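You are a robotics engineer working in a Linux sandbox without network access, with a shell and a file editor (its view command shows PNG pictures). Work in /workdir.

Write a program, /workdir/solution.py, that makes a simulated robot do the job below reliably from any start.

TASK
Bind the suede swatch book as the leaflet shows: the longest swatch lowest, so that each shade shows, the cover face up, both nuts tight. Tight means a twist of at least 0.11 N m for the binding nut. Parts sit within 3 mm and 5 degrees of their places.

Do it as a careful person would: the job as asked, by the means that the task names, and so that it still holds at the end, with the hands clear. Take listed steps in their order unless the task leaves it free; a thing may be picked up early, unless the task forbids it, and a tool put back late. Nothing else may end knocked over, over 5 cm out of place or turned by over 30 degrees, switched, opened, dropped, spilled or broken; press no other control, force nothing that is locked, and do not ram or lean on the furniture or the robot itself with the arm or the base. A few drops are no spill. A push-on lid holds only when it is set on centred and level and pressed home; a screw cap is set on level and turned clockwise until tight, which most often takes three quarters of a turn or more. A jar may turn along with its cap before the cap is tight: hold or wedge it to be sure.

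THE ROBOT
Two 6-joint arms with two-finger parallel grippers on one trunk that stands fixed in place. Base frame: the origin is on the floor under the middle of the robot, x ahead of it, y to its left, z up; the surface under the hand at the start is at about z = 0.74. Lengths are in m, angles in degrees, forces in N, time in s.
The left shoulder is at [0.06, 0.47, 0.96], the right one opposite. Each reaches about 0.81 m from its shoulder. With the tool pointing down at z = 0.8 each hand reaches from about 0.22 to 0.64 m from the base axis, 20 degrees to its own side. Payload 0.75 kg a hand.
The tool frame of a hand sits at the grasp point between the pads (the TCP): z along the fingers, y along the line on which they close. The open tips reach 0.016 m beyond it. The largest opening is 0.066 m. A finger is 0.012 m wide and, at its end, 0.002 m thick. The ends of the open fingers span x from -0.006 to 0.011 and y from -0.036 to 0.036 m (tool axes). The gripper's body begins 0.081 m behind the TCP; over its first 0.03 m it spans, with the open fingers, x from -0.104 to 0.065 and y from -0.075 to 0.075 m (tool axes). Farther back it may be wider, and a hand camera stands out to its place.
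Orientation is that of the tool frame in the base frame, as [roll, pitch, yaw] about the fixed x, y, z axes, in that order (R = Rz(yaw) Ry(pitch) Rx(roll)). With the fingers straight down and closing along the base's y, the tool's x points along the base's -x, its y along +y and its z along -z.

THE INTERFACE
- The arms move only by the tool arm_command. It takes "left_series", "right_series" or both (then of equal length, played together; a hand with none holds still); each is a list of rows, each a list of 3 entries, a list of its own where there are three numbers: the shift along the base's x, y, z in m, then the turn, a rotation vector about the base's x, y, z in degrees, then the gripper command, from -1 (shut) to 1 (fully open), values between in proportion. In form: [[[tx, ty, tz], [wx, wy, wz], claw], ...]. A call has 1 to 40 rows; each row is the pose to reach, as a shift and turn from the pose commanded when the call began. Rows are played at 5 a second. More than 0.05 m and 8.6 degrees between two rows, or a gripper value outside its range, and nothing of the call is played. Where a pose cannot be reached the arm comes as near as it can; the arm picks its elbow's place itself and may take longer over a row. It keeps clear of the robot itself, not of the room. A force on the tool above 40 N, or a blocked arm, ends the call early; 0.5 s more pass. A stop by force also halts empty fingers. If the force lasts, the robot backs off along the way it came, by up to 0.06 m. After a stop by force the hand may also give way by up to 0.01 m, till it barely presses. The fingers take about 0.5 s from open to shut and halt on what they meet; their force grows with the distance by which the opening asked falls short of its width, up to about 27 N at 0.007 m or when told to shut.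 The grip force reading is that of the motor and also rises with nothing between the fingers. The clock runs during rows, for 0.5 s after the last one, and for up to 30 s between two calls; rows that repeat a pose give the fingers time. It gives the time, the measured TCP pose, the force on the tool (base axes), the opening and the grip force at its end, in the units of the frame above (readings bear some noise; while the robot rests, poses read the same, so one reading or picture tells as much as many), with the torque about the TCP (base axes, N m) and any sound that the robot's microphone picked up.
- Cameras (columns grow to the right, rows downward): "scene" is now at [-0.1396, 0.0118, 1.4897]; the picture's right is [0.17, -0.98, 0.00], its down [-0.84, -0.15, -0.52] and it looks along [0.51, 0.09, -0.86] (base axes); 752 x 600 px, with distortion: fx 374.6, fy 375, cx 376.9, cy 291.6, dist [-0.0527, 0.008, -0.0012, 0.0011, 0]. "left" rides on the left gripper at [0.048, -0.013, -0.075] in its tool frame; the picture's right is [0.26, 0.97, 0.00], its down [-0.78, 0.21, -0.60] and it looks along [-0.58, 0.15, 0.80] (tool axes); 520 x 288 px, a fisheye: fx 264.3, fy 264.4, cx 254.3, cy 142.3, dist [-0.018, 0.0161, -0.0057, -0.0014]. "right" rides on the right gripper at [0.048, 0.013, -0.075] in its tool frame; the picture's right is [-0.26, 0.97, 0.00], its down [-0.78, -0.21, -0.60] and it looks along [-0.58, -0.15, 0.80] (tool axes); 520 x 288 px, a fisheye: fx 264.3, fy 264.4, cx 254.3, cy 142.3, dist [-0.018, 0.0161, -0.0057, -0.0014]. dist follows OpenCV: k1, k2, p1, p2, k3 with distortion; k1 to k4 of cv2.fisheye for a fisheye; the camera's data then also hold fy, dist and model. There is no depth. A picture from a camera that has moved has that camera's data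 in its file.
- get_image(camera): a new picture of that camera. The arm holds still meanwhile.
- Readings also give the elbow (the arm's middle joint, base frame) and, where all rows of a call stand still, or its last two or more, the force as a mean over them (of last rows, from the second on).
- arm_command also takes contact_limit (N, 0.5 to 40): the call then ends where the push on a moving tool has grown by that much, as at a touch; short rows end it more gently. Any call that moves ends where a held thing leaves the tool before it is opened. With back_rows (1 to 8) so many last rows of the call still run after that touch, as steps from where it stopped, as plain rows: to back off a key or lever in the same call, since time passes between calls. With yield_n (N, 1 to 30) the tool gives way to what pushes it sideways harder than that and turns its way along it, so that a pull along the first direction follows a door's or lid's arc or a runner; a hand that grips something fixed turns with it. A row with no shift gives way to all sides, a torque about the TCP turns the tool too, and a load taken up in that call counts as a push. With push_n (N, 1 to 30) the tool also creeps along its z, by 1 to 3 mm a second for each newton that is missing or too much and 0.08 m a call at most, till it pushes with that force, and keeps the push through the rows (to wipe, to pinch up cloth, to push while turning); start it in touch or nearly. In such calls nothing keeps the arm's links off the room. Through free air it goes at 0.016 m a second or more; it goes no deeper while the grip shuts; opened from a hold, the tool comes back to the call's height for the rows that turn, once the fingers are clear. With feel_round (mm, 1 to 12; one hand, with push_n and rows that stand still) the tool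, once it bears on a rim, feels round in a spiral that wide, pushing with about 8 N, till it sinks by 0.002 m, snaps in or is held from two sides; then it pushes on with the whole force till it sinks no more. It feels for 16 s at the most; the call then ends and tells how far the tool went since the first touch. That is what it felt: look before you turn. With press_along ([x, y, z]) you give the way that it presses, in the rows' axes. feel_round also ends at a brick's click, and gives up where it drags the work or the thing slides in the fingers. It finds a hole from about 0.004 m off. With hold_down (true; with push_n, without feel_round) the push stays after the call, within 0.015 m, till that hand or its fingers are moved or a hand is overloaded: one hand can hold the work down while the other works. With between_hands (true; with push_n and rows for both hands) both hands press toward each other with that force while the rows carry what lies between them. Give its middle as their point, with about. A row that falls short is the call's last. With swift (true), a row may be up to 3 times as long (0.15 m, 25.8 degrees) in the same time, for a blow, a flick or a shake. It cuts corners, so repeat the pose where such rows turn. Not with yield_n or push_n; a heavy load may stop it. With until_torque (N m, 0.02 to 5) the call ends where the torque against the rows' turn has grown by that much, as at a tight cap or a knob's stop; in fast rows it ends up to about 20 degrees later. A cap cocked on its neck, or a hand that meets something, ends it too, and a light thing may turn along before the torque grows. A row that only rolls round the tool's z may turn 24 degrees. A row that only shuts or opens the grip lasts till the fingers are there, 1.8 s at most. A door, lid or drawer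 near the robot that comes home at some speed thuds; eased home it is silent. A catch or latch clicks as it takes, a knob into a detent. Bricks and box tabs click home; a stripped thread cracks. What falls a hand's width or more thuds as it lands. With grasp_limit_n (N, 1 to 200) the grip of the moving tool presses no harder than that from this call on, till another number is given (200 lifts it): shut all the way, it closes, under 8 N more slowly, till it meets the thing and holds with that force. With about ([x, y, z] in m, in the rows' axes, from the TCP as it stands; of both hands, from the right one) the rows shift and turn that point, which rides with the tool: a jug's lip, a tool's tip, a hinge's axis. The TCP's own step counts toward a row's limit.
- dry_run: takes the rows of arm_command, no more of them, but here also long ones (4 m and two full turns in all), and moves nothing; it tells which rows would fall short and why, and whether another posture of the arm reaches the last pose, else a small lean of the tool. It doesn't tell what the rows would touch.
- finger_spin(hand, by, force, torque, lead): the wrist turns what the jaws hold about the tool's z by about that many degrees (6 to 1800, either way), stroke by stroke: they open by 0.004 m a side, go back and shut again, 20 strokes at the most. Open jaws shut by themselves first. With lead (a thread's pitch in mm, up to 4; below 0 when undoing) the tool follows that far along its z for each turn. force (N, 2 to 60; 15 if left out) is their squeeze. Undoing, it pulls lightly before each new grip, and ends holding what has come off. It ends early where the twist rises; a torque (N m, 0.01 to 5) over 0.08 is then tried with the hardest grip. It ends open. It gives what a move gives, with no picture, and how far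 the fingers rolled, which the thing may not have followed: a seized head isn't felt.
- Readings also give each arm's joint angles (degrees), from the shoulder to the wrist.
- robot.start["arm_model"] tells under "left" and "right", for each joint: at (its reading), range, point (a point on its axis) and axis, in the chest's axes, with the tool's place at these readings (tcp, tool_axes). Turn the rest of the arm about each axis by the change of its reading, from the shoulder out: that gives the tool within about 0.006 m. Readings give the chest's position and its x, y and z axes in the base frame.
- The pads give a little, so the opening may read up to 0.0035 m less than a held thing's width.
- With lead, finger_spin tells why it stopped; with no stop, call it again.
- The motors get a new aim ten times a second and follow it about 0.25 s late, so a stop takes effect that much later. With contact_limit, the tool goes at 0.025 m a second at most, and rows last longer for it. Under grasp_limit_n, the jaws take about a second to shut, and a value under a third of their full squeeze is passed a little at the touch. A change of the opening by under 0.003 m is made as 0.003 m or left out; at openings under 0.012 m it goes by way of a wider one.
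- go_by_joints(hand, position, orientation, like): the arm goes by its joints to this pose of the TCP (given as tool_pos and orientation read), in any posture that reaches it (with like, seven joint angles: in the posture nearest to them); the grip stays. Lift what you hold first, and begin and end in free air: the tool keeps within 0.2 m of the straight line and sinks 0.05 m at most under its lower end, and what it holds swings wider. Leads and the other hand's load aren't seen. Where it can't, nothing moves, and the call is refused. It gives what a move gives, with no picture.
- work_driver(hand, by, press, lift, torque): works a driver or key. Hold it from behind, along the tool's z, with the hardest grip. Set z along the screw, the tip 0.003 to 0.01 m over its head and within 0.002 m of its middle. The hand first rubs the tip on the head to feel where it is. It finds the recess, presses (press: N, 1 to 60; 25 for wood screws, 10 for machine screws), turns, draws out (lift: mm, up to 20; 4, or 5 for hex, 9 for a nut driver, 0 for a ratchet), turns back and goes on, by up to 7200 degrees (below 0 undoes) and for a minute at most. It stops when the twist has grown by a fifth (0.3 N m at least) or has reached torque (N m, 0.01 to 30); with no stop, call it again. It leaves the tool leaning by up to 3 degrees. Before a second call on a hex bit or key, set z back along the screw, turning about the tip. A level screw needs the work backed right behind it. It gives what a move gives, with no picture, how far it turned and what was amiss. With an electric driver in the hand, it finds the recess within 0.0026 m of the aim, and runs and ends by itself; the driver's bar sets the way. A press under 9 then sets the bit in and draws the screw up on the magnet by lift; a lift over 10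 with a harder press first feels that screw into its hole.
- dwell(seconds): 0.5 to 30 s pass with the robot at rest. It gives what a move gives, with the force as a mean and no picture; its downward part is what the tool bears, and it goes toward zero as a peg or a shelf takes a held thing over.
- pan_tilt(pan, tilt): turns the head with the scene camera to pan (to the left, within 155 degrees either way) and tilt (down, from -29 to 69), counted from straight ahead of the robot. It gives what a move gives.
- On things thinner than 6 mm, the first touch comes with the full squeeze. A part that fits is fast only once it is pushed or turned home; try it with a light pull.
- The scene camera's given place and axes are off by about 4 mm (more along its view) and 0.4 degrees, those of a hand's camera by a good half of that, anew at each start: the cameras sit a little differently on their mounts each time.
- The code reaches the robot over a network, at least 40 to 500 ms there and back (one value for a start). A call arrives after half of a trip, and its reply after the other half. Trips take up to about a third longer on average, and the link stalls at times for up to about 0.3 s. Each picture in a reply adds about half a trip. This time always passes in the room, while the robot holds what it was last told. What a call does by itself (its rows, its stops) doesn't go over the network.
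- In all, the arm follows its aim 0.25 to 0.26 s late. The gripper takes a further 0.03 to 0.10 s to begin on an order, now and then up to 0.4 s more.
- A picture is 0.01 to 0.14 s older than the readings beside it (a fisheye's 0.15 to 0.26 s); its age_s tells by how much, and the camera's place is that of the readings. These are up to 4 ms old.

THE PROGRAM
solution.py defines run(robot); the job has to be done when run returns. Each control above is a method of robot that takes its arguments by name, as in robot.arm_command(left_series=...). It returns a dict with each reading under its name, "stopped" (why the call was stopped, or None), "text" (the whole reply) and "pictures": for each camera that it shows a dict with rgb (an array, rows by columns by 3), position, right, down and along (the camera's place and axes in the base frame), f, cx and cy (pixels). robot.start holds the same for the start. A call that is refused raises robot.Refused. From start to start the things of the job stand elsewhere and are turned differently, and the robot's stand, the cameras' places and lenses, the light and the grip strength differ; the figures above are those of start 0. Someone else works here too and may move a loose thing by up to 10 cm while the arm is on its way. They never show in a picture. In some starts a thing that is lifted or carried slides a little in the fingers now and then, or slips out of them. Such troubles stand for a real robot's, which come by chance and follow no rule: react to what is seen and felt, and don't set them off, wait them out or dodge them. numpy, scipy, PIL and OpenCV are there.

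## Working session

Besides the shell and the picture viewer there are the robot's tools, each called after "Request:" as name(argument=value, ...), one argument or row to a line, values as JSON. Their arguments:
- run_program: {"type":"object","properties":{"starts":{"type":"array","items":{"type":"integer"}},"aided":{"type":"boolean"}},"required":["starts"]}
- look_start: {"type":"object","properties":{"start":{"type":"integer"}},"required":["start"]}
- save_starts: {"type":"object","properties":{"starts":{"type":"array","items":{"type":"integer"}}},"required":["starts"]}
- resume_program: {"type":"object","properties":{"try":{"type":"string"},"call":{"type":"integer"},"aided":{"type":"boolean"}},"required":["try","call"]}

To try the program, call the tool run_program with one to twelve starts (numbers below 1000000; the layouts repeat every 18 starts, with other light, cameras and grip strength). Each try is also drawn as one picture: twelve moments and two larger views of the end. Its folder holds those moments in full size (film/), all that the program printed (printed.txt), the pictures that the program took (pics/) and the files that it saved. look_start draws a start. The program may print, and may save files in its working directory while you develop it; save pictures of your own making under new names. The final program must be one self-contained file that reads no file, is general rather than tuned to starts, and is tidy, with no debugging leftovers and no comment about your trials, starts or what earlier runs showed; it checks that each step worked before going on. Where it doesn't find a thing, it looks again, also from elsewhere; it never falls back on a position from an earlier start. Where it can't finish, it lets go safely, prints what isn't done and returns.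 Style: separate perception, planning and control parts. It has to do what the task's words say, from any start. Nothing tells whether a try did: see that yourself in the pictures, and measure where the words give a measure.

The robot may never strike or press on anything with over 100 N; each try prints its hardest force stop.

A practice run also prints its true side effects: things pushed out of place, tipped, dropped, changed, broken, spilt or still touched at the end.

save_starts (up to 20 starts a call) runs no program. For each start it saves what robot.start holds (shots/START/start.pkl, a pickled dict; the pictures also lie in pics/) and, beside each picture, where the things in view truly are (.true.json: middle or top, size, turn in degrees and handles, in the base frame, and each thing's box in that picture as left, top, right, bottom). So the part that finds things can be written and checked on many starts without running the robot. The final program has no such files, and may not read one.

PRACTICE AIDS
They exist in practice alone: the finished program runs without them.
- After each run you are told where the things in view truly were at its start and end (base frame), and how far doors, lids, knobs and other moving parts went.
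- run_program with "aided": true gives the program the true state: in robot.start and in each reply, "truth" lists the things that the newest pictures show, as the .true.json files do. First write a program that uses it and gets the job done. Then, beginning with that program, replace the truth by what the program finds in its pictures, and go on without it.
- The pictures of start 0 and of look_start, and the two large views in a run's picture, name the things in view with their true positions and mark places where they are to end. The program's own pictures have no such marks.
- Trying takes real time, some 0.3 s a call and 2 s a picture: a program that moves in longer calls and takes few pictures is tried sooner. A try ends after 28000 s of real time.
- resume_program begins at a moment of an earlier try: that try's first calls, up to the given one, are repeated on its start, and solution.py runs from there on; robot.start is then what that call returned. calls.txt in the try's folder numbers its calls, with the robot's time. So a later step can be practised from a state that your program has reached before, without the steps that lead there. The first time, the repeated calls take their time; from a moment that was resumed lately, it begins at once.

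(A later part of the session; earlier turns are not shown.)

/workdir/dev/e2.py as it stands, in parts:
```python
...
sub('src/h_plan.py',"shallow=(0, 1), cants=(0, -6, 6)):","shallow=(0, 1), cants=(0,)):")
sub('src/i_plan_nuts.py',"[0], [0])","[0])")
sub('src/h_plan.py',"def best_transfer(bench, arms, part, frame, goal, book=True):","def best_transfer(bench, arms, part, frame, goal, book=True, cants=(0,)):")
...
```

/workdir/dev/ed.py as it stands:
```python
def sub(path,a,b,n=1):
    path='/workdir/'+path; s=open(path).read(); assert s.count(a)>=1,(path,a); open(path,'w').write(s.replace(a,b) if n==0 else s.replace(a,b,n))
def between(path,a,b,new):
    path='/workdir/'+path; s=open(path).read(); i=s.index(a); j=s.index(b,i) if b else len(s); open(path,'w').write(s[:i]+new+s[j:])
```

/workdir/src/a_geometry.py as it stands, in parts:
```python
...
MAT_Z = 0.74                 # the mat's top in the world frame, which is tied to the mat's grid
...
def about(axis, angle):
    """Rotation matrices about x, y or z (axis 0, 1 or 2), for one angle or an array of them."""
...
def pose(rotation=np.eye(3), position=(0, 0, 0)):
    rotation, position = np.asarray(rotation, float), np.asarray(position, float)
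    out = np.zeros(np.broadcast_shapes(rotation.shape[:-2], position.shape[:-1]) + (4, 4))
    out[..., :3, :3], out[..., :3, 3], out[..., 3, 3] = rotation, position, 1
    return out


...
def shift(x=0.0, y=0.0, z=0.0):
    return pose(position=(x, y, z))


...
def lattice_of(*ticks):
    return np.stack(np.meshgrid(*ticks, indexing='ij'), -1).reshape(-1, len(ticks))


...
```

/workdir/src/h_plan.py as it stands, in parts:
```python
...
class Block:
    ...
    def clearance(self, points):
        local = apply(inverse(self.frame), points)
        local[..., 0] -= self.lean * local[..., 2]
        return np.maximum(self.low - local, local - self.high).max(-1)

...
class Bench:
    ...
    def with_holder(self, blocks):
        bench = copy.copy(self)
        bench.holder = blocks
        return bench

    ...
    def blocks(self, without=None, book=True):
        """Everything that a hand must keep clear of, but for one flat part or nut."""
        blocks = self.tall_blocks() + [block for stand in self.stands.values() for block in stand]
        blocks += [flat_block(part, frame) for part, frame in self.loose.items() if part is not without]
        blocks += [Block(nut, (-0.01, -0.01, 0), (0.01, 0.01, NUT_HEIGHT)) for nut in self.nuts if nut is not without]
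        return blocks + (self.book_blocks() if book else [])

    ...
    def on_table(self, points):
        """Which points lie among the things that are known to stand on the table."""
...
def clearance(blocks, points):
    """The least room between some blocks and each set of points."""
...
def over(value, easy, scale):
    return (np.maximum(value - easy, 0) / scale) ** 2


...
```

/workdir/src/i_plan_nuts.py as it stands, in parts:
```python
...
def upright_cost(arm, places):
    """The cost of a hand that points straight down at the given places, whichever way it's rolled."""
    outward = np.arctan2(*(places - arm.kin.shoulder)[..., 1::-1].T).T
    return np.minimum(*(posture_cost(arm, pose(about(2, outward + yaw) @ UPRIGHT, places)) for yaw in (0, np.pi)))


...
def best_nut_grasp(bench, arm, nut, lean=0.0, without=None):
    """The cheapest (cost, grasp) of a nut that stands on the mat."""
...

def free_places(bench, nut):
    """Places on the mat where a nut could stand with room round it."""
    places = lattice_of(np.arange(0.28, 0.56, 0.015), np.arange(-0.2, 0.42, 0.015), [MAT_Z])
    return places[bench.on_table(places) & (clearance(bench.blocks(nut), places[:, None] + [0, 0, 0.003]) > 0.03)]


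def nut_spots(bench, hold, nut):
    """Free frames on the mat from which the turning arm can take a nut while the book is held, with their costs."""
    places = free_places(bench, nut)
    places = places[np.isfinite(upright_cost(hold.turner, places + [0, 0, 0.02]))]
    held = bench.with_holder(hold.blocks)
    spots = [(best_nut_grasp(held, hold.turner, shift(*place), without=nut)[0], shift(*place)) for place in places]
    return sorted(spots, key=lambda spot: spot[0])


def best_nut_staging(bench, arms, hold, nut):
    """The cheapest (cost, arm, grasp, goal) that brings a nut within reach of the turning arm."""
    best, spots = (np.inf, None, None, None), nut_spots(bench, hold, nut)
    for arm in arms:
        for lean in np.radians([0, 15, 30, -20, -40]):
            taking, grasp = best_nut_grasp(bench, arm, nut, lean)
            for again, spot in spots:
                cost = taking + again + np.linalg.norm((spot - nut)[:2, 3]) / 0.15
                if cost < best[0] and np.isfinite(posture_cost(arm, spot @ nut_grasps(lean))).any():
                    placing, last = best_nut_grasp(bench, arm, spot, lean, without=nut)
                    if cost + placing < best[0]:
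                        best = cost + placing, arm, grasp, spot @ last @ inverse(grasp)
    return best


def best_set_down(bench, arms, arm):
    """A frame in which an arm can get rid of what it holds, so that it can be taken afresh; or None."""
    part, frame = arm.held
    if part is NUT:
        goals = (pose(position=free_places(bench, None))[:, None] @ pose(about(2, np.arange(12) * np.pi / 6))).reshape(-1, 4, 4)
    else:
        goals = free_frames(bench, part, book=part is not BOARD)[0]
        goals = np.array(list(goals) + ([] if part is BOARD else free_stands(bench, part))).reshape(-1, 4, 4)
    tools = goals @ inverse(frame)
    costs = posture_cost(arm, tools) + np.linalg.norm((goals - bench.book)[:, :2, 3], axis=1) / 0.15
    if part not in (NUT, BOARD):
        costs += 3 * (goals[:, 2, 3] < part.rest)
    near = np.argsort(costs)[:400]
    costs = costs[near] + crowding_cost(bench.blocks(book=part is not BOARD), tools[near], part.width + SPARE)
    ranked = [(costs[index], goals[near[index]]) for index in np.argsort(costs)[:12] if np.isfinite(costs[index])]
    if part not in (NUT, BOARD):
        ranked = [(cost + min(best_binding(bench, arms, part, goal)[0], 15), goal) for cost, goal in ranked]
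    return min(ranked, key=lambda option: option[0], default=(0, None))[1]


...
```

```bash
cd /workdir/dev; cat > e_tmp.py <<'E'
from ed import *
between('src/i_plan_nuts.py','def free_places','def best_nut_staging','''def free_places(bench, nut):
    """Places on the mat where a nut could stand, and what the lack of room round each costs."""
    places = lattice_of(np.arange(0.28, 0.56, 0.015), np.arange(-0.2, 0.42, 0.015), [MAT_Z])
    room = clearance(bench.blocks(nut), places[:, None] + [0, 0, 0.003])
    free = bench.on_table(places) & (room > 0.03)
    return places[free], over(-room[free], -0.045, 0.01)


def nut_spots(bench, hold, nut):
    """Free frames on the mat from which the turning arm can take a nut while the book is held, with their costs."""
    places, tightness = free_places(bench, nut)
    able = np.isfinite(upright_cost(hold.turner, places + [0, 0, 0.02]))
    held = bench.with_holder(hold.blocks)
    spots = [(cost + best_nut_grasp(held, hold.turner, shift(*place), without=nut)[0], shift(*place))
             for place, cost in zip(places[able], tightness[able])]
    return sorted(spots, key=lambda spot: spot[0])


''')
sub('src/i_plan_nuts.py',"""        goals = (pose(position=free_places(bench, None))[:, None] @ pose(about(2, np.arange(12) * np.pi / 6))).reshape(-1, 4, 4)
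""","""        places, tightness = free_places(bench, None)
        places = pose(position=places[tightness < tightness.min(initial=9) + 1])
        goals = (places[:, None] @ pose(about(2, np.arange(12) * np.pi / 6))).reshape(-1, 4, 4)
""")
E
python e_tmp.py; rm e_tmp.py; cd ..; cat src/a_geometry.py src/d_shapes.py
```

```text
import copy
from types import SimpleNamespace

import cv2
import numpy as np
from scipy.spatial.transform import Rotation

MAT_Z = 0.74                 # the mat's top in the world frame, which is tied to the mat's grid
GRID = 0.01                  # pitch of that grid; every fifth line is bold


# ======================================================================================
# Geometry
# ======================================================================================

def turn(vector):
    return cv2.Rodrigues(np.asarray(vector, float))[0]


def turn_of(matrix):
    return Rotation.from_matrix(matrix).as_rotvec()


def about(axis, angle):
    """Rotation matrices about x, y or z (axis 0, 1 or 2), for one angle or an array of them."""
    angle = np.asarray(angle, float)
    i, j = (axis + 1) % 3, (axis + 2) % 3
    out = np.zeros(angle.shape + (3, 3))
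    out[..., axis, axis] = 1
    out[..., i, i] = out[..., j, j] = np.cos(angle)
    out[..., j, i] = np.sin(angle)
    out[..., i, j] = -np.sin(angle)
    return out


def pose(rotation=np.eye(3), position=(0, 0, 0)):
    rotation, position = np.asarray(rotation, float), np.asarray(position, float)
    out = np.zeros(np.broadcast_shapes(rotation.shape[:-2], position.shape[:-1]) + (4, 4))
    out[..., :3, :3], out[..., :3, 3], out[..., 3, 3] = rotation, position, 1
    return out


def flat_pose(x, y, z, yaw):
    x, y, z, yaw = np.broadcast_arrays(x, y, z, yaw)
    return pose(about(2, yaw), np.stack([x, y, z], -1))


def shift(x=0.0, y=0.0, z=0.0):
    return pose(position=(x, y, z))


def inverse(frame):
    return np.linalg.inv(frame)


def apply(frame, points):
    return np.asarray(points, float) @ np.swapaxes(frame[..., :3, :3], -1, -2) + (
        frame[:3, 3] if frame.ndim == 2 else frame[..., None, :3, 3])


def nudged(frame, step):
    """The frame shifted by step[:3] and turned about its origin by step[3:], in the outer axes."""
    return pose(turn(step[3:]) @ frame[:3, :3], frame[:3, 3] + step[:3])


def gap(target, frame):
    """The step that takes frame to target."""
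    return np.concatenate([target[:3, 3] - frame[:3, 3], turn_of(target[:3, :3] @ frame[:3, :3].T)])


def yaw_of(frame):
    return np.arctan2(frame[..., 1, 0], frame[..., 0, 0])


def tilt_of(frame):
    return np.arccos(np.clip(abs(frame[2, 2]), 0, 1))


def levelled(frame, z):
    return flat_pose(frame[0, 3], frame[1, 3], z, yaw_of(frame))


def wrap(angle):
    return (angle + np.pi) % (2 * np.pi) - np.pi


def lattice_of(*ticks):
    return np.stack(np.meshgrid(*ticks, indexing='ij'), -1).reshape(-1, len(ticks))


def orthonormal(matrix):
    u, _, vt = np.linalg.svd(np.asarray(matrix, float))
    return u @ vt


class Kinematics:
    """One arm: waist, shoulder, elbow and a ball wrist.

    Joint angles are in radians. On either arm, the last one falls as a hand that points down turns clockwise.
    """

    JOINTS = [0, 1, 3, 4, 5, 6]

    def __init__(self, model, chest):
        points = np.array(model['point'])[self.JOINTS] + chest
        axes = np.array(model['axis'])[self.JOINTS]
        tool = orthonormal(np.array(model['tool_axes']).T)
        self.mirror = np.array([1, 1, 1, 1, 1, -np.sign(axes[5] @ tool[:, 2])])
        at = self.from_readings(model['at'])
        self.range = np.radians(model['range'])[self.JOINTS]
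        self.shoulder = points[1]
        upper, fore = points[2] - points[1], points[4] - points[2]
        self.upper, self.fore = np.linalg.norm(upper), np.linalg.norm(fore)
        self.hand = np.linalg.norm(np.array(model['tcp']) + chest - points[4])
        self.sign = np.array([np.sign(axes[0, 2]), 1, 1, np.sign(axes[3] @ fore), 1, -1])
        ahead = np.cross(axes[1], [0, 0, 1])
        self.crook = np.arctan2(upper @ ahead, upper[2]) - at[1]
        self.flange = np.eye(3)
        self.flange = self.chain(at)[0][:3, :3].T @ tool

    def from_readings(self, readings):
        return np.radians(readings)[self.JOINTS] * self.mirror

    def to_readings(self, joints):
        return np.insert(np.degrees(joints * self.mirror), 2, 0).tolist()

    def chain(self, joints):
        """The tool's pose, and each joint's axis and a point on it."""
        q = joints * self.sign
        waist = about(2, q[0])
        elbow = self.shoulder + waist @ about(1, q[1] + self.crook)[:, 2] * self.upper
        fore = waist @ about(1, q[1] + q[2])
        wrist = elbow + fore[:, 2] * self.fore
        rolled = fore @ about(2, q[3])
        hand = rolled @ about(1, q[4]) @ about(2, q[5])
        axes = np.array([waist[:, 2], waist[:, 1], waist[:, 1], fore[:, 2], rolled[:, 1], hand[:, 2]])
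        points = np.array([self.shoulder, self.shoulder, elbow, wrist, wrist, wrist])
        return pose(hand @ self.flange, wrist + hand[:, 2] * self.hand), axes * self.sign[:, None], points

    def forward(self, joints):
        return self.chain(joints)[0]

    def jacobian(self, joints, point):
        _, axes, points = self.chain(joints)
        return np.vstack([np.cross(axes, point - points).T, axes.T])

    def solve(self, tool):
        """Joint angles for tool poses, elbow up; out of reach, the arm comes out straight."""
        hand = tool[..., :3, :3] @ self.flange.T
        arm = tool[..., :3, 3] - hand[..., :, 2] * self.hand - self.shoulder
        waist = np.arctan2(arm[..., 1], arm[..., 0])
        radius = np.hypot(arm[..., 0], arm[..., 1])
        bend = np.arccos(np.clip((radius ** 2 + arm[..., 2] ** 2 - self.upper ** 2 - self.fore ** 2)
                                 / (2 * self.upper * self.fore), -1, 1))
        upper = np.arctan2(radius, arm[..., 2]) - np.arctan2(self.fore * np.sin(bend),
                                                             self.upper + self.fore * np.cos(bend))
        rest = np.swapaxes(about(2, waist) @ about(1, upper + bend), -1, -2) @ hand
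        return self.sign * np.stack([waist, upper - self.crook, bend + self.crook,
                                     np.arctan2(rest[..., 1, 2], rest[..., 0, 2]),
                                     np.arccos(np.clip(rest[..., 2, 2], -1, 1)),
                                     np.arctan2(rest[..., 2, 1], -rest[..., 2, 0])], -1)

    def stretch(self, joints):
        """The wrist's distance from the shoulder."""
        return np.sqrt(self.upper ** 2 + self.fore ** 2 + 2 * self.upper * self.fore * np.cos(joints[..., 2] - self.crook))

    def margin(self, joints):
        """How far postures are from the joints' limits, a straight elbow and a straight wrist."""
        low = self.range[:, 0].copy()
        low[2], low[4] = self.crook + np.radians(6), np.radians(12)
        return np.minimum(joints - low, self.range[:, 1] - joints).min(-1)


# ======================================================================================
# Perception: the shapes of the parts and of the fingers
# ======================================================================================

HOLE_X = (-0.023, 0.023)     # the holes and the posts, along a part's x
HOLE_RADIUS = 0.0035
POST_RADIUS = 0.003
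POST_HEIGHT = 0.0458
NUT_RADIUS = 0.0096
NUT_HEIGHT = 0.012
BRASS = (0.62, 0.47, 0.16)
LEAFLET_SIZE = (0.42, 0.29)
LEAFLET_LEAN = 0.31          # how far back it lies for each unit of height
LEFT_EDGE, RIGHT_EDGE, HEAD_EDGE, TAIL_EDGE, FIRST, SECOND = range(6)      # the last two: holes or posts


class Flat:
    """A flat part. Its frame lies on its top face, midway between the holes, with x toward the tail.

    Its colour is given relative to the bare mat's; rest is the height at which it is laid out.
    """

    def __init__(self, name, length, colour, rest=MAT_Z + 0.0157, width=0.045, thick=0.0035, head=0.037, bevel=0.0):
        self.name, self.length, self.colour = name, length, np.array(colour, float)
        self.rest, self.width, self.thick, self.bevel = rest, width, thick, bevel
        self.head, self.tail, self.middle = -head, length - head, length / 2 - head

    def reversed(self, frame):
        """The frame that the part would have on the same spot, with its ends exchanged."""
        return frame @ flat_pose(2 * self.middle, 0, 0, np.pi)

    def apart(self, first, second):
        """How far apart the part's corners are in two frames, whichever way round it lies."""
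        corners = apply(first, self.corners())
        return min(np.linalg.norm(apply(end, self.corners()) - corners, axis=1).max() for end in (second, self.reversed(second)))

    def corners(self):
        return np.array([[x, y, 0] for x, y in ((self.head, self.width / 2), (self.tail, self.width / 2),
                                               (self.tail, -self.width / 2), (self.head, -self.width / 2))])

    def sides(self, eye):
        a, b, c, d = self.corners()
        rows = np.vstack([stroke(a, b, (0, 1, 0), LEFT_EDGE), stroke(d, c, (0, -1, 0), RIGHT_EDGE),
                          stroke(a, d, (-1, 0, 0), HEAD_EDGE, 2), stroke(b, c, (1, 0, 0), TAIL_EDGE, 2)])
        return self._with_walls(rows, eye)

    def fixings(self, eye):
        angles = np.arange(16) * np.pi / 8
        return self._with_walls(np.vstack([arc((x, 0, 0), HOLE_RADIUS, angles, FIRST + n, hole=True)
                                           for n, x in enumerate(HOLE_X)]), eye)

    def _with_walls(self, rows, eye):
        """Where a wall shows, the outline is its lower rim, and is less sure."""
        facing = ((eye - rows[:, :3]) * rows[:, 6:9]).sum(1) / eye[2]
        rows[:, :3] -= self.bevel * rows[:, 6:9] * (facing <= 0.1)[:, None]
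        rows[facing > 0.1 * bool(self.bevel), 2] -= self.thick
        rows[facing > 0.1, 9] *= 0.3
        return rows

    def outline(self, eye):
        return np.vstack([self.sides(eye), self.fixings(eye)])


class Board(Flat):
    """The flat part that has posts where the others have holes."""

    def fixings(self, eye):
        return np.vstack([post_outline(post, POST_HEIGHT - self.thick, eye) for post in (0, 1)])


BOARD = Board('back board', 0.180, (0.31, 0.32, 0.34), rest=MAT_Z, thick=0.005)
SWATCHES = [Flat('brown swatch', 0.176, (0.51, 0.39, 0.33)), Flat('red swatch', 0.164, (0.74, 0.37, 0.37)),
            Flat('orange swatch', 0.152, (0.83, 0.52, 0.29)), Flat('beige swatch', 0.140, (0.99, 0.90, 0.77)),
            Flat('green swatch', 0.128, (0.43, 0.53, 0.39)), Flat('blue swatch', 0.116, (0.32, 0.39, 0.57)),
            Flat('grey swatch', 0.104, (0.73, 0.74, 0.77))]
COVER = Flat('front cover', 0.092, (0.28, 0.28, 0.31))
TITLE_X = COVER.tail - 0.009
PLATE = Flat('binding plate', 0.068, BRASS, rest=MAT_Z + 0.015, width=0.020, thick=0.004, head=0.034, bevel=0.0005)
PILE = [BOARD] + SWATCHES + [COVER, PLATE]       # the book, from the bottom up
NUT = SimpleNamespace(name='nut', width=2 * NUT_RADIUS)


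def top_of(part):
    """The height of a part's top face in the book. The book's frame is the board's, but down on the mat."""
    return sum(lower.thick for lower in PILE[:PILE.index(part) + 1])


def post_outline(post, height, eye):
    """Post 0 or 1, in the frame of a part above which it stands this high."""
    return np.vstack([cylinder(eye, (HOLE_X[post], 0), POST_RADIUS, height - 0.001, 0.003, FIRST + post),
                      arc((HOLE_X[post], 0, height), POST_RADIUS - 0.001, np.arange(12) * np.pi / 6, FIRST + post)])


def book_outline(top, posts):
    """The outline of the book and of its bare posts, in the frame of the part that lies uppermost."""
    def outline(eye):
        rows = [top.sides(eye)] + [post_outline(post, POST_HEIGHT - top_of(top), eye) for post in posts]
        if top is PLATE:
            rows.append(COVER.sides(eye + [0, 0, PLATE.thick]))
            rows[-1][:, 2] -= PLATE.thick
        return np.vstack(rows)
    return outline


def leaflet_outline(eye):
    """The leaflet, in a frame at the middle of its foot with x to the back."""
    (wide, high), back = LEAFLET_SIZE, LEAFLET_SIZE[1] * LEAFLET_LEAN
    a, b, c, d = (0, wide / 2, 0), (back, wide / 2, high), (back, -wide / 2, high), (0, -wide / 2, 0)
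    return np.vstack([stroke(a, b, (0, 1, 0), 0, 1, 0.012), stroke(b, c, (0, 0, 1), 1, 1, 0.012),
                      stroke(d, c, (0, -1, 0), 2, 1, 0.012)])


def nut_outline(eye):
    """A nut, in a frame at the middle of its underside."""
    toward = np.arctan2(eye[1], eye[0])
    half = np.arccos(min(1.0, NUT_RADIUS / np.hypot(eye[0], eye[1])))
    dome = arc((0, 0, NUT_HEIGHT - 0.002), NUT_RADIUS - 0.0004, toward + np.linspace(half, 2 * np.pi - half, 24), 0)
    return np.vstack([dome, arc((0, 0, 0), NUT_RADIUS, toward + np.linspace(-half, half, int(14 * half)), 1)])


def finger_corners(opening, side):
    """A fingertip's two corners, and a point up each of the edges that run from them, in the tool's frame."""
    corners = np.array([[0.0097, 0.0002, 0.0169], [-0.0003, -0.0001, 0.0162],
                        [0.0152, 0.0133, -0.0117], [-0.0130, 0.0033, -0.0199]])
    return (corners + [0, opening / 2, 0]) * [1, side, 1]


def fingers_outline(opening):
    rows = []
    for side in (-1, 1):
        near, far, outer, back = finger_corners(opening, side)
        rows += [stroke(near, far, (0, 0, 1), side + 1, 2, 0.001), stroke(far, back, (-1, 0, 0), side + 1),
                 stroke(near, outer, (0.5, 0.5 * side, 0.7), side + 1)]
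    return np.vstack(rows)


def hide_fingers(view, tool, opening):
    reach = np.linspace(0, 1, 10)[:, None]
    for side in (-1, 1):
        near, far, outer, back = finger_corners(opening, side)
        rim = np.vstack([near + 2.6 * (outer - near) * reach[::-1], far + 2.4 * (back - far) * reach])
        pixels = view.pixels(apply(tool, rim))
        wide = pixels[0] + 600 * (pixels[0] - pixels[1]) / np.linalg.norm(pixels[0] - pixels[1])
        shape = np.vstack([pixels, pixels[-1] + [0, 600], wide]).round().astype(np.int32)
        cv2.fillPoly(view.hidden, [shape], 255)
        cv2.polylines(view.hidden, [shape], True, 255, 3)
    view.fingers = view.hidden.copy()


def hide_load(view, part, frame):
    if part is NUT:
        rim = nut_outline(apply(inverse(frame), view.pose[:3, 3]))[:, :3]
    else:
        corners = part.corners()
        rim = np.vstack([np.linspace(a, b, 12) for a, b in zip(corners, np.roll(corners, -1, 0))])
    shape = view.pixels(apply(frame, rim)).round().astype(np.int32)
    cv2.fillPoly(view.hidden, [shape], 255)
    cv2.polylines(view.hidden, [shape], True, 255, 7)
```

```bash
cd /workdir; cat src/e_survey.py src/f_locate.py
```

```text
# ======================================================================================
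# Perception: finding things by their colours in a wide picture
# ======================================================================================

PLAUSIBLE, SURE = 0.38, 0.6      # merits of a sighting, which run from 0 to 1


def shade_of(colours):
    """Lightness, redness and blueness."""
    log = np.log(np.asarray(colours, np.float32) + 0.02)
    return np.stack([log.mean(-1), log[..., 0] - log[..., 1], log[..., 2] - log[..., 1]], -1)


def likeness(shades, colour, leeway=1.0):
    """How well shades agree with a colour, from 0 to 1. Brass gleams, so only its hue counts."""
    if np.array_equal(colour, BRASS):
        red, yellow = shades[..., 1], -shades[..., 2]
        return np.clip((yellow - 0.25) / 0.3, 0, 1) * np.exp(-((red - 0.26 * yellow) / 0.13) ** 2)
    return np.exp(-(((shades - shade_of(colour)) / [0.24, 0.11, 0.11] / leeway) ** 2).sum(-1))


def sameness(shades, other):
    """How well shades agree with another one of the same picture, from 0 to 1. Dark ones are the noisier."""
    noise = np.array([0.07, 0.04, 0.04]) * (1 - 2 * np.minimum(other[..., :1], 0))
    return np.exp(-(((shades - other) / noise) ** 2).sum(-1))


def face_pattern(part, height=0.0, off=0.006):
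    """Points on the plain portion of a part's face, and points just off each of its sides."""
    inset = min(off, 0.005)
    xs = np.linspace(part.head + inset, (TITLE_X - 0.005 if part is COVER else part.tail) - inset, 8)
    ys = np.linspace(-1, 1, 3) * (part.width / 2 - inset)
    beside = [lattice_of(xs, [side * (part.width / 2 + off)], [height]) for side in (-1, 1)]
    beyond = [lattice_of([x], ys, [height]) for x in (part.head - off, part.tail + off)]
    return lattice_of(xs, ys, [height]), beside + beyond


class Sighting:
    """The best of several searches for a thing."""

    def __init__(self):
        self.best, self.merit = None, 0.0

    def improve(self, search, *arguments):
        if self.merit < SURE:
            found, merit = search(*arguments)
            if merit > self.merit:
                self.best, self.merit = found, merit

    @property
    def place(self):
        return self.best if self.merit > PLAUSIBLE else None


class Survey:
    """What one picture shows of the bench, to within a centimetre or so."""

    BENCH = lattice_of(np.arange(0.2, 0.8, 0.006), np.arange(-0.45, 0.7, 0.006), [MAT_Z])

    def __init__(self, view, leaflet=None):
        self.view = view
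        pixels = view.pixels(self.BENCH)
        colours = view.sample(pixels[view.shows(pixels)])
        pale = colours[np.ptp(colours, axis=1) < 0.25 * colours.max(1)]
        level = np.percentile(pale.mean(1), 80) if len(pale) else 200
        white = pale[np.abs(pale.mean(1) / level - 1) < 0.1]
        self.shades = shade_of(view.smooth / (np.median(white, 0) if len(white) else level))
        self.leaflet = self._leaflet() if leaflet is None else leaflet

    def _shades(self, points):
        return self.view.sample(self.view.pixels(points), self.shades)

    def _like(self, points, colour):
        pixels = self.view.pixels(points)
        return likeness(self.view.sample(pixels, self.shades), colour) * self.view.shows(pixels)

    def _leaflet(self):
        """The leaflet is a pale rectangle before a darker wall, with dark drawings along its foot."""
        rim = leaflet_outline(None)[::2]
        sides = [rim[:, :3] + off * rim[:, 6:9] for off in (-0.008, 0.008)]
        paper = cv2.morphologyEx(self.shades[..., 0], cv2.MORPH_CLOSE, np.ones((9, 9), np.uint8))
        drawing = lattice_of([0], np.linspace(-0.18, -0.06, 5), [0.04, 0.055])
        drawing[:, 0] = LEAFLET_LEAN * drawing[:, 2]
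        best = np.array([0.63, 0.12, 0.0])
        for ticks, pitch in (((17, 34, 4), (0.008, 0.008, 0.04)), ((3, 3, 3), (0.003, 0.003, 0.012))):
            poses = best + lattice_of(*(np.arange(-n, n + 1) for n in ticks)) * pitch
            frames = flat_pose(poses[:, 0], poses[:, 1], MAT_Z, poses[:, 2])
            inner, outer = (self.view.sample(self.view.pixels(apply(frames, side)), paper) for side in sides)
            dark = -self._shades(apply(frames, drawing))[..., 0]
            best = poses[np.argmax(np.tanh((inner - outer) / 0.15).mean(1) + 0.3 * np.clip(dark / 0.7, 0, 1).mean(1))]
        guess = flat_pose(best[0], best[1], MAT_Z, best[2])
        return Fit([self.view], leaflet_outline, guess, (0.02, 0.02, 1e-4, 1e-4, 1e-4, 0.1), (5, 4, 3, 2)).frame

    def _hidden_by_leaflet(self, points):
        eye, local = apply(inverse(self.leaflet), self.view.pose[:3, 3]), apply(inverse(self.leaflet), points)
        depth, eye_depth = (p[..., 0] - LEAFLET_LEAN * p[..., 2] + 0.008 for p in (local, eye))
        crossing = eye + (local - eye) * (eye_depth / (eye_depth - depth))[..., None]
        return (depth > 0) & (np.abs(crossing[..., 1]) < LEAFLET_SIZE[0] / 2 + 0.01)

    def _seeds(self, z, colour):
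        points = self.BENCH + [0, 0, z - MAT_Z]
        like = self._like(points, colour) * ~self._hidden_by_leaflet(points)
        best = np.argsort(-like)[:2500]
        return points[best[like[best] > (0.4 if colour is BRASS else 0.15)]]

    def _search(self, seeds, middle, merit):
        """The frame of the best merit, of those whose point middle lies near a seed, and that merit."""
        def frames_of(poses):
            return flat_pose(poses[..., 0], poses[..., 1], 0, poses[..., 2]) @ shift(-middle)
        if len(seeds) == 0:
            return None, 0.0
        poses = np.unique(np.round(seeds * [1, 1, 0] / 0.012), axis=0) * 0.012
        turns, near = lattice_of([0], [0], np.arange(36) * np.pi / 18), lattice_of(*[np.arange(-2, 3)] * 3)
        for steps, keep in ((turns, 40), (near * [0.003, 0.003, 0.04], 4), (near * [0.001, 0.001, 0.015], 1)):
            poses = poses[:, None] + steps
            merits = merit(frames_of(poses.reshape(-1, 3))).reshape(poses.shape[:2])
            best = np.argsort(-merits.max(1))[:keep]
            poses = poses[best, merits[best].argmax(1)]
        return frames_of(poses[0]), merits.max()

    def _brass(self, frames, points):
        """How much yellower than a neutral ground the picture is about the given points, from 0 to 1."""
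        near = lattice_of([-0.003, 0, 0.003], [-0.003, 0, 0.003], [0])
        return np.clip(-self._shades(apply(frames, points)[..., None, :] + near)[..., 2].min(-1) / 0.5, 0, 1).mean(-1)

    def _title(self, frames):
        """How much the cover's gilt title shows, from 0 to 1."""
        shades = self._shades(apply(frames, lattice_of([TITLE_X], np.linspace(-0.014, 0.014, 5), [0])))
        return np.clip(-shades[..., 2] / 0.25, 0, 1).mean(-1)

    def marks(self, part, frames):
        """The evidence that the part's head end is where the frames have it, from 0 to 1."""
        if part is BOARD:
            return self._brass(frames, lattice_of(HOLE_X, [0], [0.01, 0.02, 0.03]))
        if part is COVER:
            return self._title(frames)
        if part is PLATE:        # its ends are alike: the left one counts as its head
            return 0.5 - 0.1 * frames[..., 1, 0]
        between = self._shades(apply(frames, [[0, 0, 0]]))
        holes = [self._shades(apply(frames, lattice_of([x - 0.002, x, x + 0.002], [-0.002, 0, 0.002], [0]))) for x in HOLE_X]
        return 1 - np.mean([sameness(hole, between).min(-1) for hole in holes], 0)

    def merit(self, part, frames, off=0.006):
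        """How well one colour, the part's, fills its outline in each of the frames, and no more than that."""
        face, around = face_pattern(part, 0, off)
        if part is PLATE:
            inside, *outside = (self._like(apply(frames, points), BRASS).mean(1) for points in [face] + around)
            return inside - 0.4 * np.max(outside, 0) - 0.6 * np.mean(outside, 0)
        pixels = self.view.pixels(apply(frames, face))
        shades = self.view.sample(pixels, self.shades)
        own = np.median(shades, 1, keepdims=True)
        inside = (sameness(shades, own) * self.view.shows(pixels)).mean(1)
        outside = [sameness(self._shades(apply(frames, side)), own).mean(1) for side in around]
        marked = np.maximum(self.marks(part, frames), self.marks(part, part.reversed(frames)))
        return (likeness(own[:, 0], part.colour, 1.8) * (0.6 + 0.4 * marked)
                * (inside - 0.4 * np.max(outside, 0) - 0.6 * np.mean(outside, 0)))

    def flat(self, part, z):
        """The likeliest frame of a loose part whose top face is at about the height z, and its merit."""
        level = shift(z=z)
        frame, best = self._search(self._seeds(z, part.colour), part.middle, lambda frames: self.merit(part, frames @ level))
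        if frame is None:
            return None, 0.0
        near = frame @ level @ steps_within(0.012, 0.006, pitch=0.0015)
        frame = np.average(near, 0, np.exp(self.merit(part, near) / 0.07))
        frame = Fit([self.view], part.sides, frame, (0.002, 0.002, 1e-4, 1e-4, 1e-4, 0.04), (2, 2)).frame
        return max(frame, part.reversed(frame), key=lambda end: self.marks(part, end)), best

    def book(self, top):
        """The likeliest frame of the book when the given part lies uppermost, and its merit."""
        if top is BOARD:
            frame, best = self.flat(BOARD, MAT_Z + BOARD.thick)
            return None if frame is None else levelled(frame, MAT_Z), best
        pile = PILE[1:PILE.index(top) + 1]
        faces = [lattice_of([part.tail - 0.004], [-0.015, 0, 0.015], [MAT_Z + top_of(part)]) for part in pile[:-1]]
        faces.append(face_pattern(top, MAT_Z + top_of(top))[0])
        around = face_pattern(top, MAT_Z + top_of(top))[1]

        def merit(frames):
            like = [self._like(apply(frames, face), part.colour).mean(1) for part, face in zip(pile, faces)]
            outside = np.mean([self._like(apply(frames, side), top.colour).mean(1) for side in around], 0)
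            return 0.5 * like[-1] + 0.5 * np.mean(like[:-1] or like, 0) - outside
        frame, best = self._search(self._seeds(MAT_Z + top_of(top), top.colour), top.middle, merit)
        if frame is None:
            return None, 0.0
        frame = frame @ shift(z=MAT_Z)
        ends = [frame, top.reversed(frame)] if len(pile) == 1 else [frame]
        return max(ends, key=lambda end: self._brass(end, lattice_of(HOLE_X, [0], [0.02, 0.03]))), best

    def bare(self, points):
        """How much the mat looks bare at the given points, from 0 to 1."""
        pixels = self.view.pixels(points)
        shades = self.view.sample(pixels, self.shades)
        shades[..., 0] = np.minimum(shades[..., 0] + 0.35, 0)
        return likeness(shades, (0.98, 0.98, 0.98)) * self.view.shows(pixels) * ~self._hidden_by_leaflet(points)

    def nuts(self, count, book):
        """The frames of up to so many brass nuts that stand on the mat, and the merit of that list."""
        seeds = self._seeds(MAT_Z + 0.008, BRASS)
        spots = (seeds[:, None] + lattice_of([-0.002, 0, 0.002], [-0.002, 0, 0.002], [0])).reshape(-1, 3)
        circle = arc((0, 0, 0), 1, np.arange(12) * np.pi / 6, 0)[:, :3]
        inner = self._like(spots[:, None] + 0.005 * circle, BRASS).mean(1)
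        rim = self._like(spots[:, None] + 0.018 * circle, BRASS).max(1)
        ground = np.sort(self.bare(spots[:, None] + 0.022 * circle), 1)[:, -6:].mean(1)
        merits, found = (inner - 0.7 * rim) * ground, []
        if book is not None:
            posts = self.view.pixels(apply(book, lattice_of(HOLE_X, [0], np.linspace(0, POST_HEIGHT, 6))))
            merits *= np.linalg.norm(spots[:, None] - self.view.on_level(posts, MAT_Z + 0.008), axis=2).min(1) > 0.018
        for index in np.argsort(-merits):
            apart = all(np.linalg.norm(spots[index] - spots[other]) > 0.017 for other in found)
            if merits[index] > 0.3 and apart and len(found) < count:
                found.append(index)
        merit = min(merits[found], default=1.0) if len(found) == count else 0.1 * len(found)
        return [shift(*spots[index, :2], MAT_Z) for index in found], merit


# ======================================================================================
# Perception: exact poses from a hand's camera
# ======================================================================================

LYING = (0.01, 0.01, 0.0005, 0.004, 0.004, 0.1)      # how far a fit may move a thing that lies level
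ANY_WAY = (0.004, 0.003, 0.004, 0.06, 0.12, 0.06)    # one that may be tilted
ASLANT = (0.004, 0.004, 0.004, 0.15, 0.1, 0.06)      # and one that has fallen


def supported(fit, *demands):
    """Whether each demand, a least support and then its groups, is met."""
    return all(fit.support(*groups) >= least for least, *groups in demands)


def shows_flat(fit):
    """Both long edges have to show, and the holes or an end."""
    return (supported(fit, (0.3, LEFT_EDGE), (0.3, RIGHT_EDGE), (0.45, LEFT_EDGE, RIGHT_EDGE))
            and (supported(fit, (0.25, FIRST, SECOND)) or supported(fit, (0.45, HEAD_EDGE, TAIL_EDGE))))


def find_flat(view, part, guess, reach):
    """A loose flat part within reach of guess, or None."""
    if reach:
        middle = shift(part.middle)
        steps = steps_within(reach, reach, yaw=0.1, pitch=max(0.0015, reach / 12))
        guess = likeliest([view], part.outline, guess, middle @ steps @ inverse(middle))
    for spread in (LYING, ANY_WAY):
        fit = Fit([view], part.outline, guess, spread, (7, 5, 4, 3, 2, 2))
        if shows_flat(fit) and (not reach or supported(fit, (0.12, FIRST, SECOND))):
            return fit.frame
    return None


def find_astray(surveys, part, guess):
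    """A flat part near guess that may lie at any height and aslant, from surveys of unlike sides; or None."""
    random, middle = np.random.default_rng(0), shift(part.middle)
    frames = levelled(guess @ middle, MAT_Z + 0.022)[None]
    for scale, off in zip(0.7 ** np.arange(9), np.repeat([0.006, 0.004, 0.002], 3)):
        steps = random.normal(size=(4000, 6)) * [0.015, 0.015, 0.014, 0.2, 0.2, 0.15] * scale
        frames = frames[random.integers(len(frames), size=4000)] @ pose(Rotation.from_rotvec(steps[:, 3:]).as_matrix(), steps[:, :3])
        merits = np.mean([survey.merit(part, end, off=off) for survey in surveys
                          for end in (frames @ inverse(middle), part.reversed(frames @ inverse(middle)))], 0)
        frames = frames[np.argsort(-merits)[:40]]
    views = [survey.view for survey in surveys]
    frame = Fit(views, part.sides, frames[0] @ inverse(middle), ASLANT).frame
    frame = max(frame, part.reversed(frame), key=lambda end: sum(survey.marks(part, end) for survey in surveys))
    fit = Fit(views, part.outline, frame, ASLANT, (4, 3, 2, 2))
    return fit.frame if merits.max() > 0.25 and shows_flat(fit) else None


def with_load(view):
    """The view with what the fingers hold no longer counted as being in the way."""
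    view = copy.copy(view)
    view.hidden = view.fingers
    return view


def find_held(view, part, guess):
    """The flat part between the fingers, which may have slid or nodded there; or None."""
    view = with_load(view)
    fit = Fit([view], part.outline, guess, ANY_WAY)
    if not (shows_flat(fit) and fit.support(FIRST, SECOND) > 0.45):
        guess = likeliest([view], part.outline, guess, steps_within(0.015, 0, 0.003, nod=0.35), 2)
        fit = max(fit, Fit([view], part.outline, guess, ANY_WAY), key=lambda one: np.nan_to_num(one.support()))
    return fit.frame if shows_flat(fit) else None


def shows_book(fit, posts):
    """Both posts have to show, or the long edges with a post or an end; no bare post in sight may be missing."""
    if any(fit.support(FIRST + post) < 0.12 for post in posts):
        return False
    return supported(fit, (0.5, FIRST), (0.5, SECOND)) or (
        supported(fit, (0.35, LEFT_EDGE, RIGHT_EDGE))
        and (supported(fit, (0.27, FIRST, SECOND)) or supported(fit, (0.4, HEAD_EDGE, TAIL_EDGE))))


def find_book(views, top, guess, reach, posts=(0, 1)):
    """The book's frame when the given part lies uppermost and the given posts are bare, or None."""
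    outline, guess = book_outline(top, posts), guess @ shift(z=top_of(top))
    steps = steps_within(reach, reach, yaw=min(0.12, 12 * reach), pitch=max(0.001, reach / 12))
    fit = Fit(views, outline, likeliest(views, outline, guess, steps), LYING, (5, 4, 3, 2, 2))
    midway_up = fit.frame @ shift(z=(POST_HEIGHT - top_of(top)) / 2)
    return levelled(midway_up, MAT_Z) if shows_book(fit, posts) else None


def lies_in_book(view, part, book):
    """Whether a part that has been let go on the posts lies level and right down."""
    seat = book @ shift(z=top_of(part))
    fit = Fit([view], part.sides, seat, (0.001, 0.001, 0.003, 0.01, 0.05, 0.02))
    heights = apply(inverse(seat) @ fit.frame, lattice_of(HOLE_X, [0], [0]))[:, 2]
    return supported(fit, (0.3, LEFT_EDGE, RIGHT_EDGE)) and heights.max() < 0.004


def find_nut(view, guess, reach):
    """A nut that stands at the height of guess, or None."""
    view = with_load(view)
    if reach:
        guess = likeliest([view], nut_outline, guess, steps_within(reach, reach, pitch=max(0.001, reach / 20)))
    fit = Fit([view], nut_outline, guess, (0.004, 0.004, 0.0002, 0.003, 0.003, 1e-4))
    return fit.frame if supported(fit, (0.3, 0), (0.42, 0, 1), (0.2, 1)) else None


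def find_nut_on_post(views, tip):
    """The nut on the post whose tip is given, from views of unlike sides; or None."""
    guess = likeliest(views, nut_outline, tip @ shift(z=-0.005), steps_within(0.001, 0.001, 0.004, pitch=0.0005), 1.5)
    fit = Fit(views, nut_outline, guess, (0.0005, 0.0005, 0.001, 0.003, 0.003, 1e-4), (3, 2, 2))
    return shift(*fit.frame[:3, 3]) if supported(fit, (0.4, 0), (0.4, 0, 1)) else None
```

```bash
cd /workdir; ls runs/058_start9 | head -40; ls runs/058_start9/film | head -20
```

```text
af1324.pkl
calls.txt
film
film.png
log.pkl
pics
printed.txt
solution.py
st_bindbeige.pkl
st_bindbinding.pkl
st_bindblue.pkl
st_bindbrown.pkl
st_bindfront.pkl
st_bindgreen.pkl
st_bindgrey.pkl
st_bindorange.pkl
st_bindred.pkl
st_fasten0.pkl
st_fasten1.pkl
trace.txt
00_0s.png
01_46s.png
02_110s.png
03_189s.png
04_295s.png
05_457s.png
06_701s.png
07_868s.png
08_1069s.png
09_1325s.png
10_1531s.png
11_1864s.png
```

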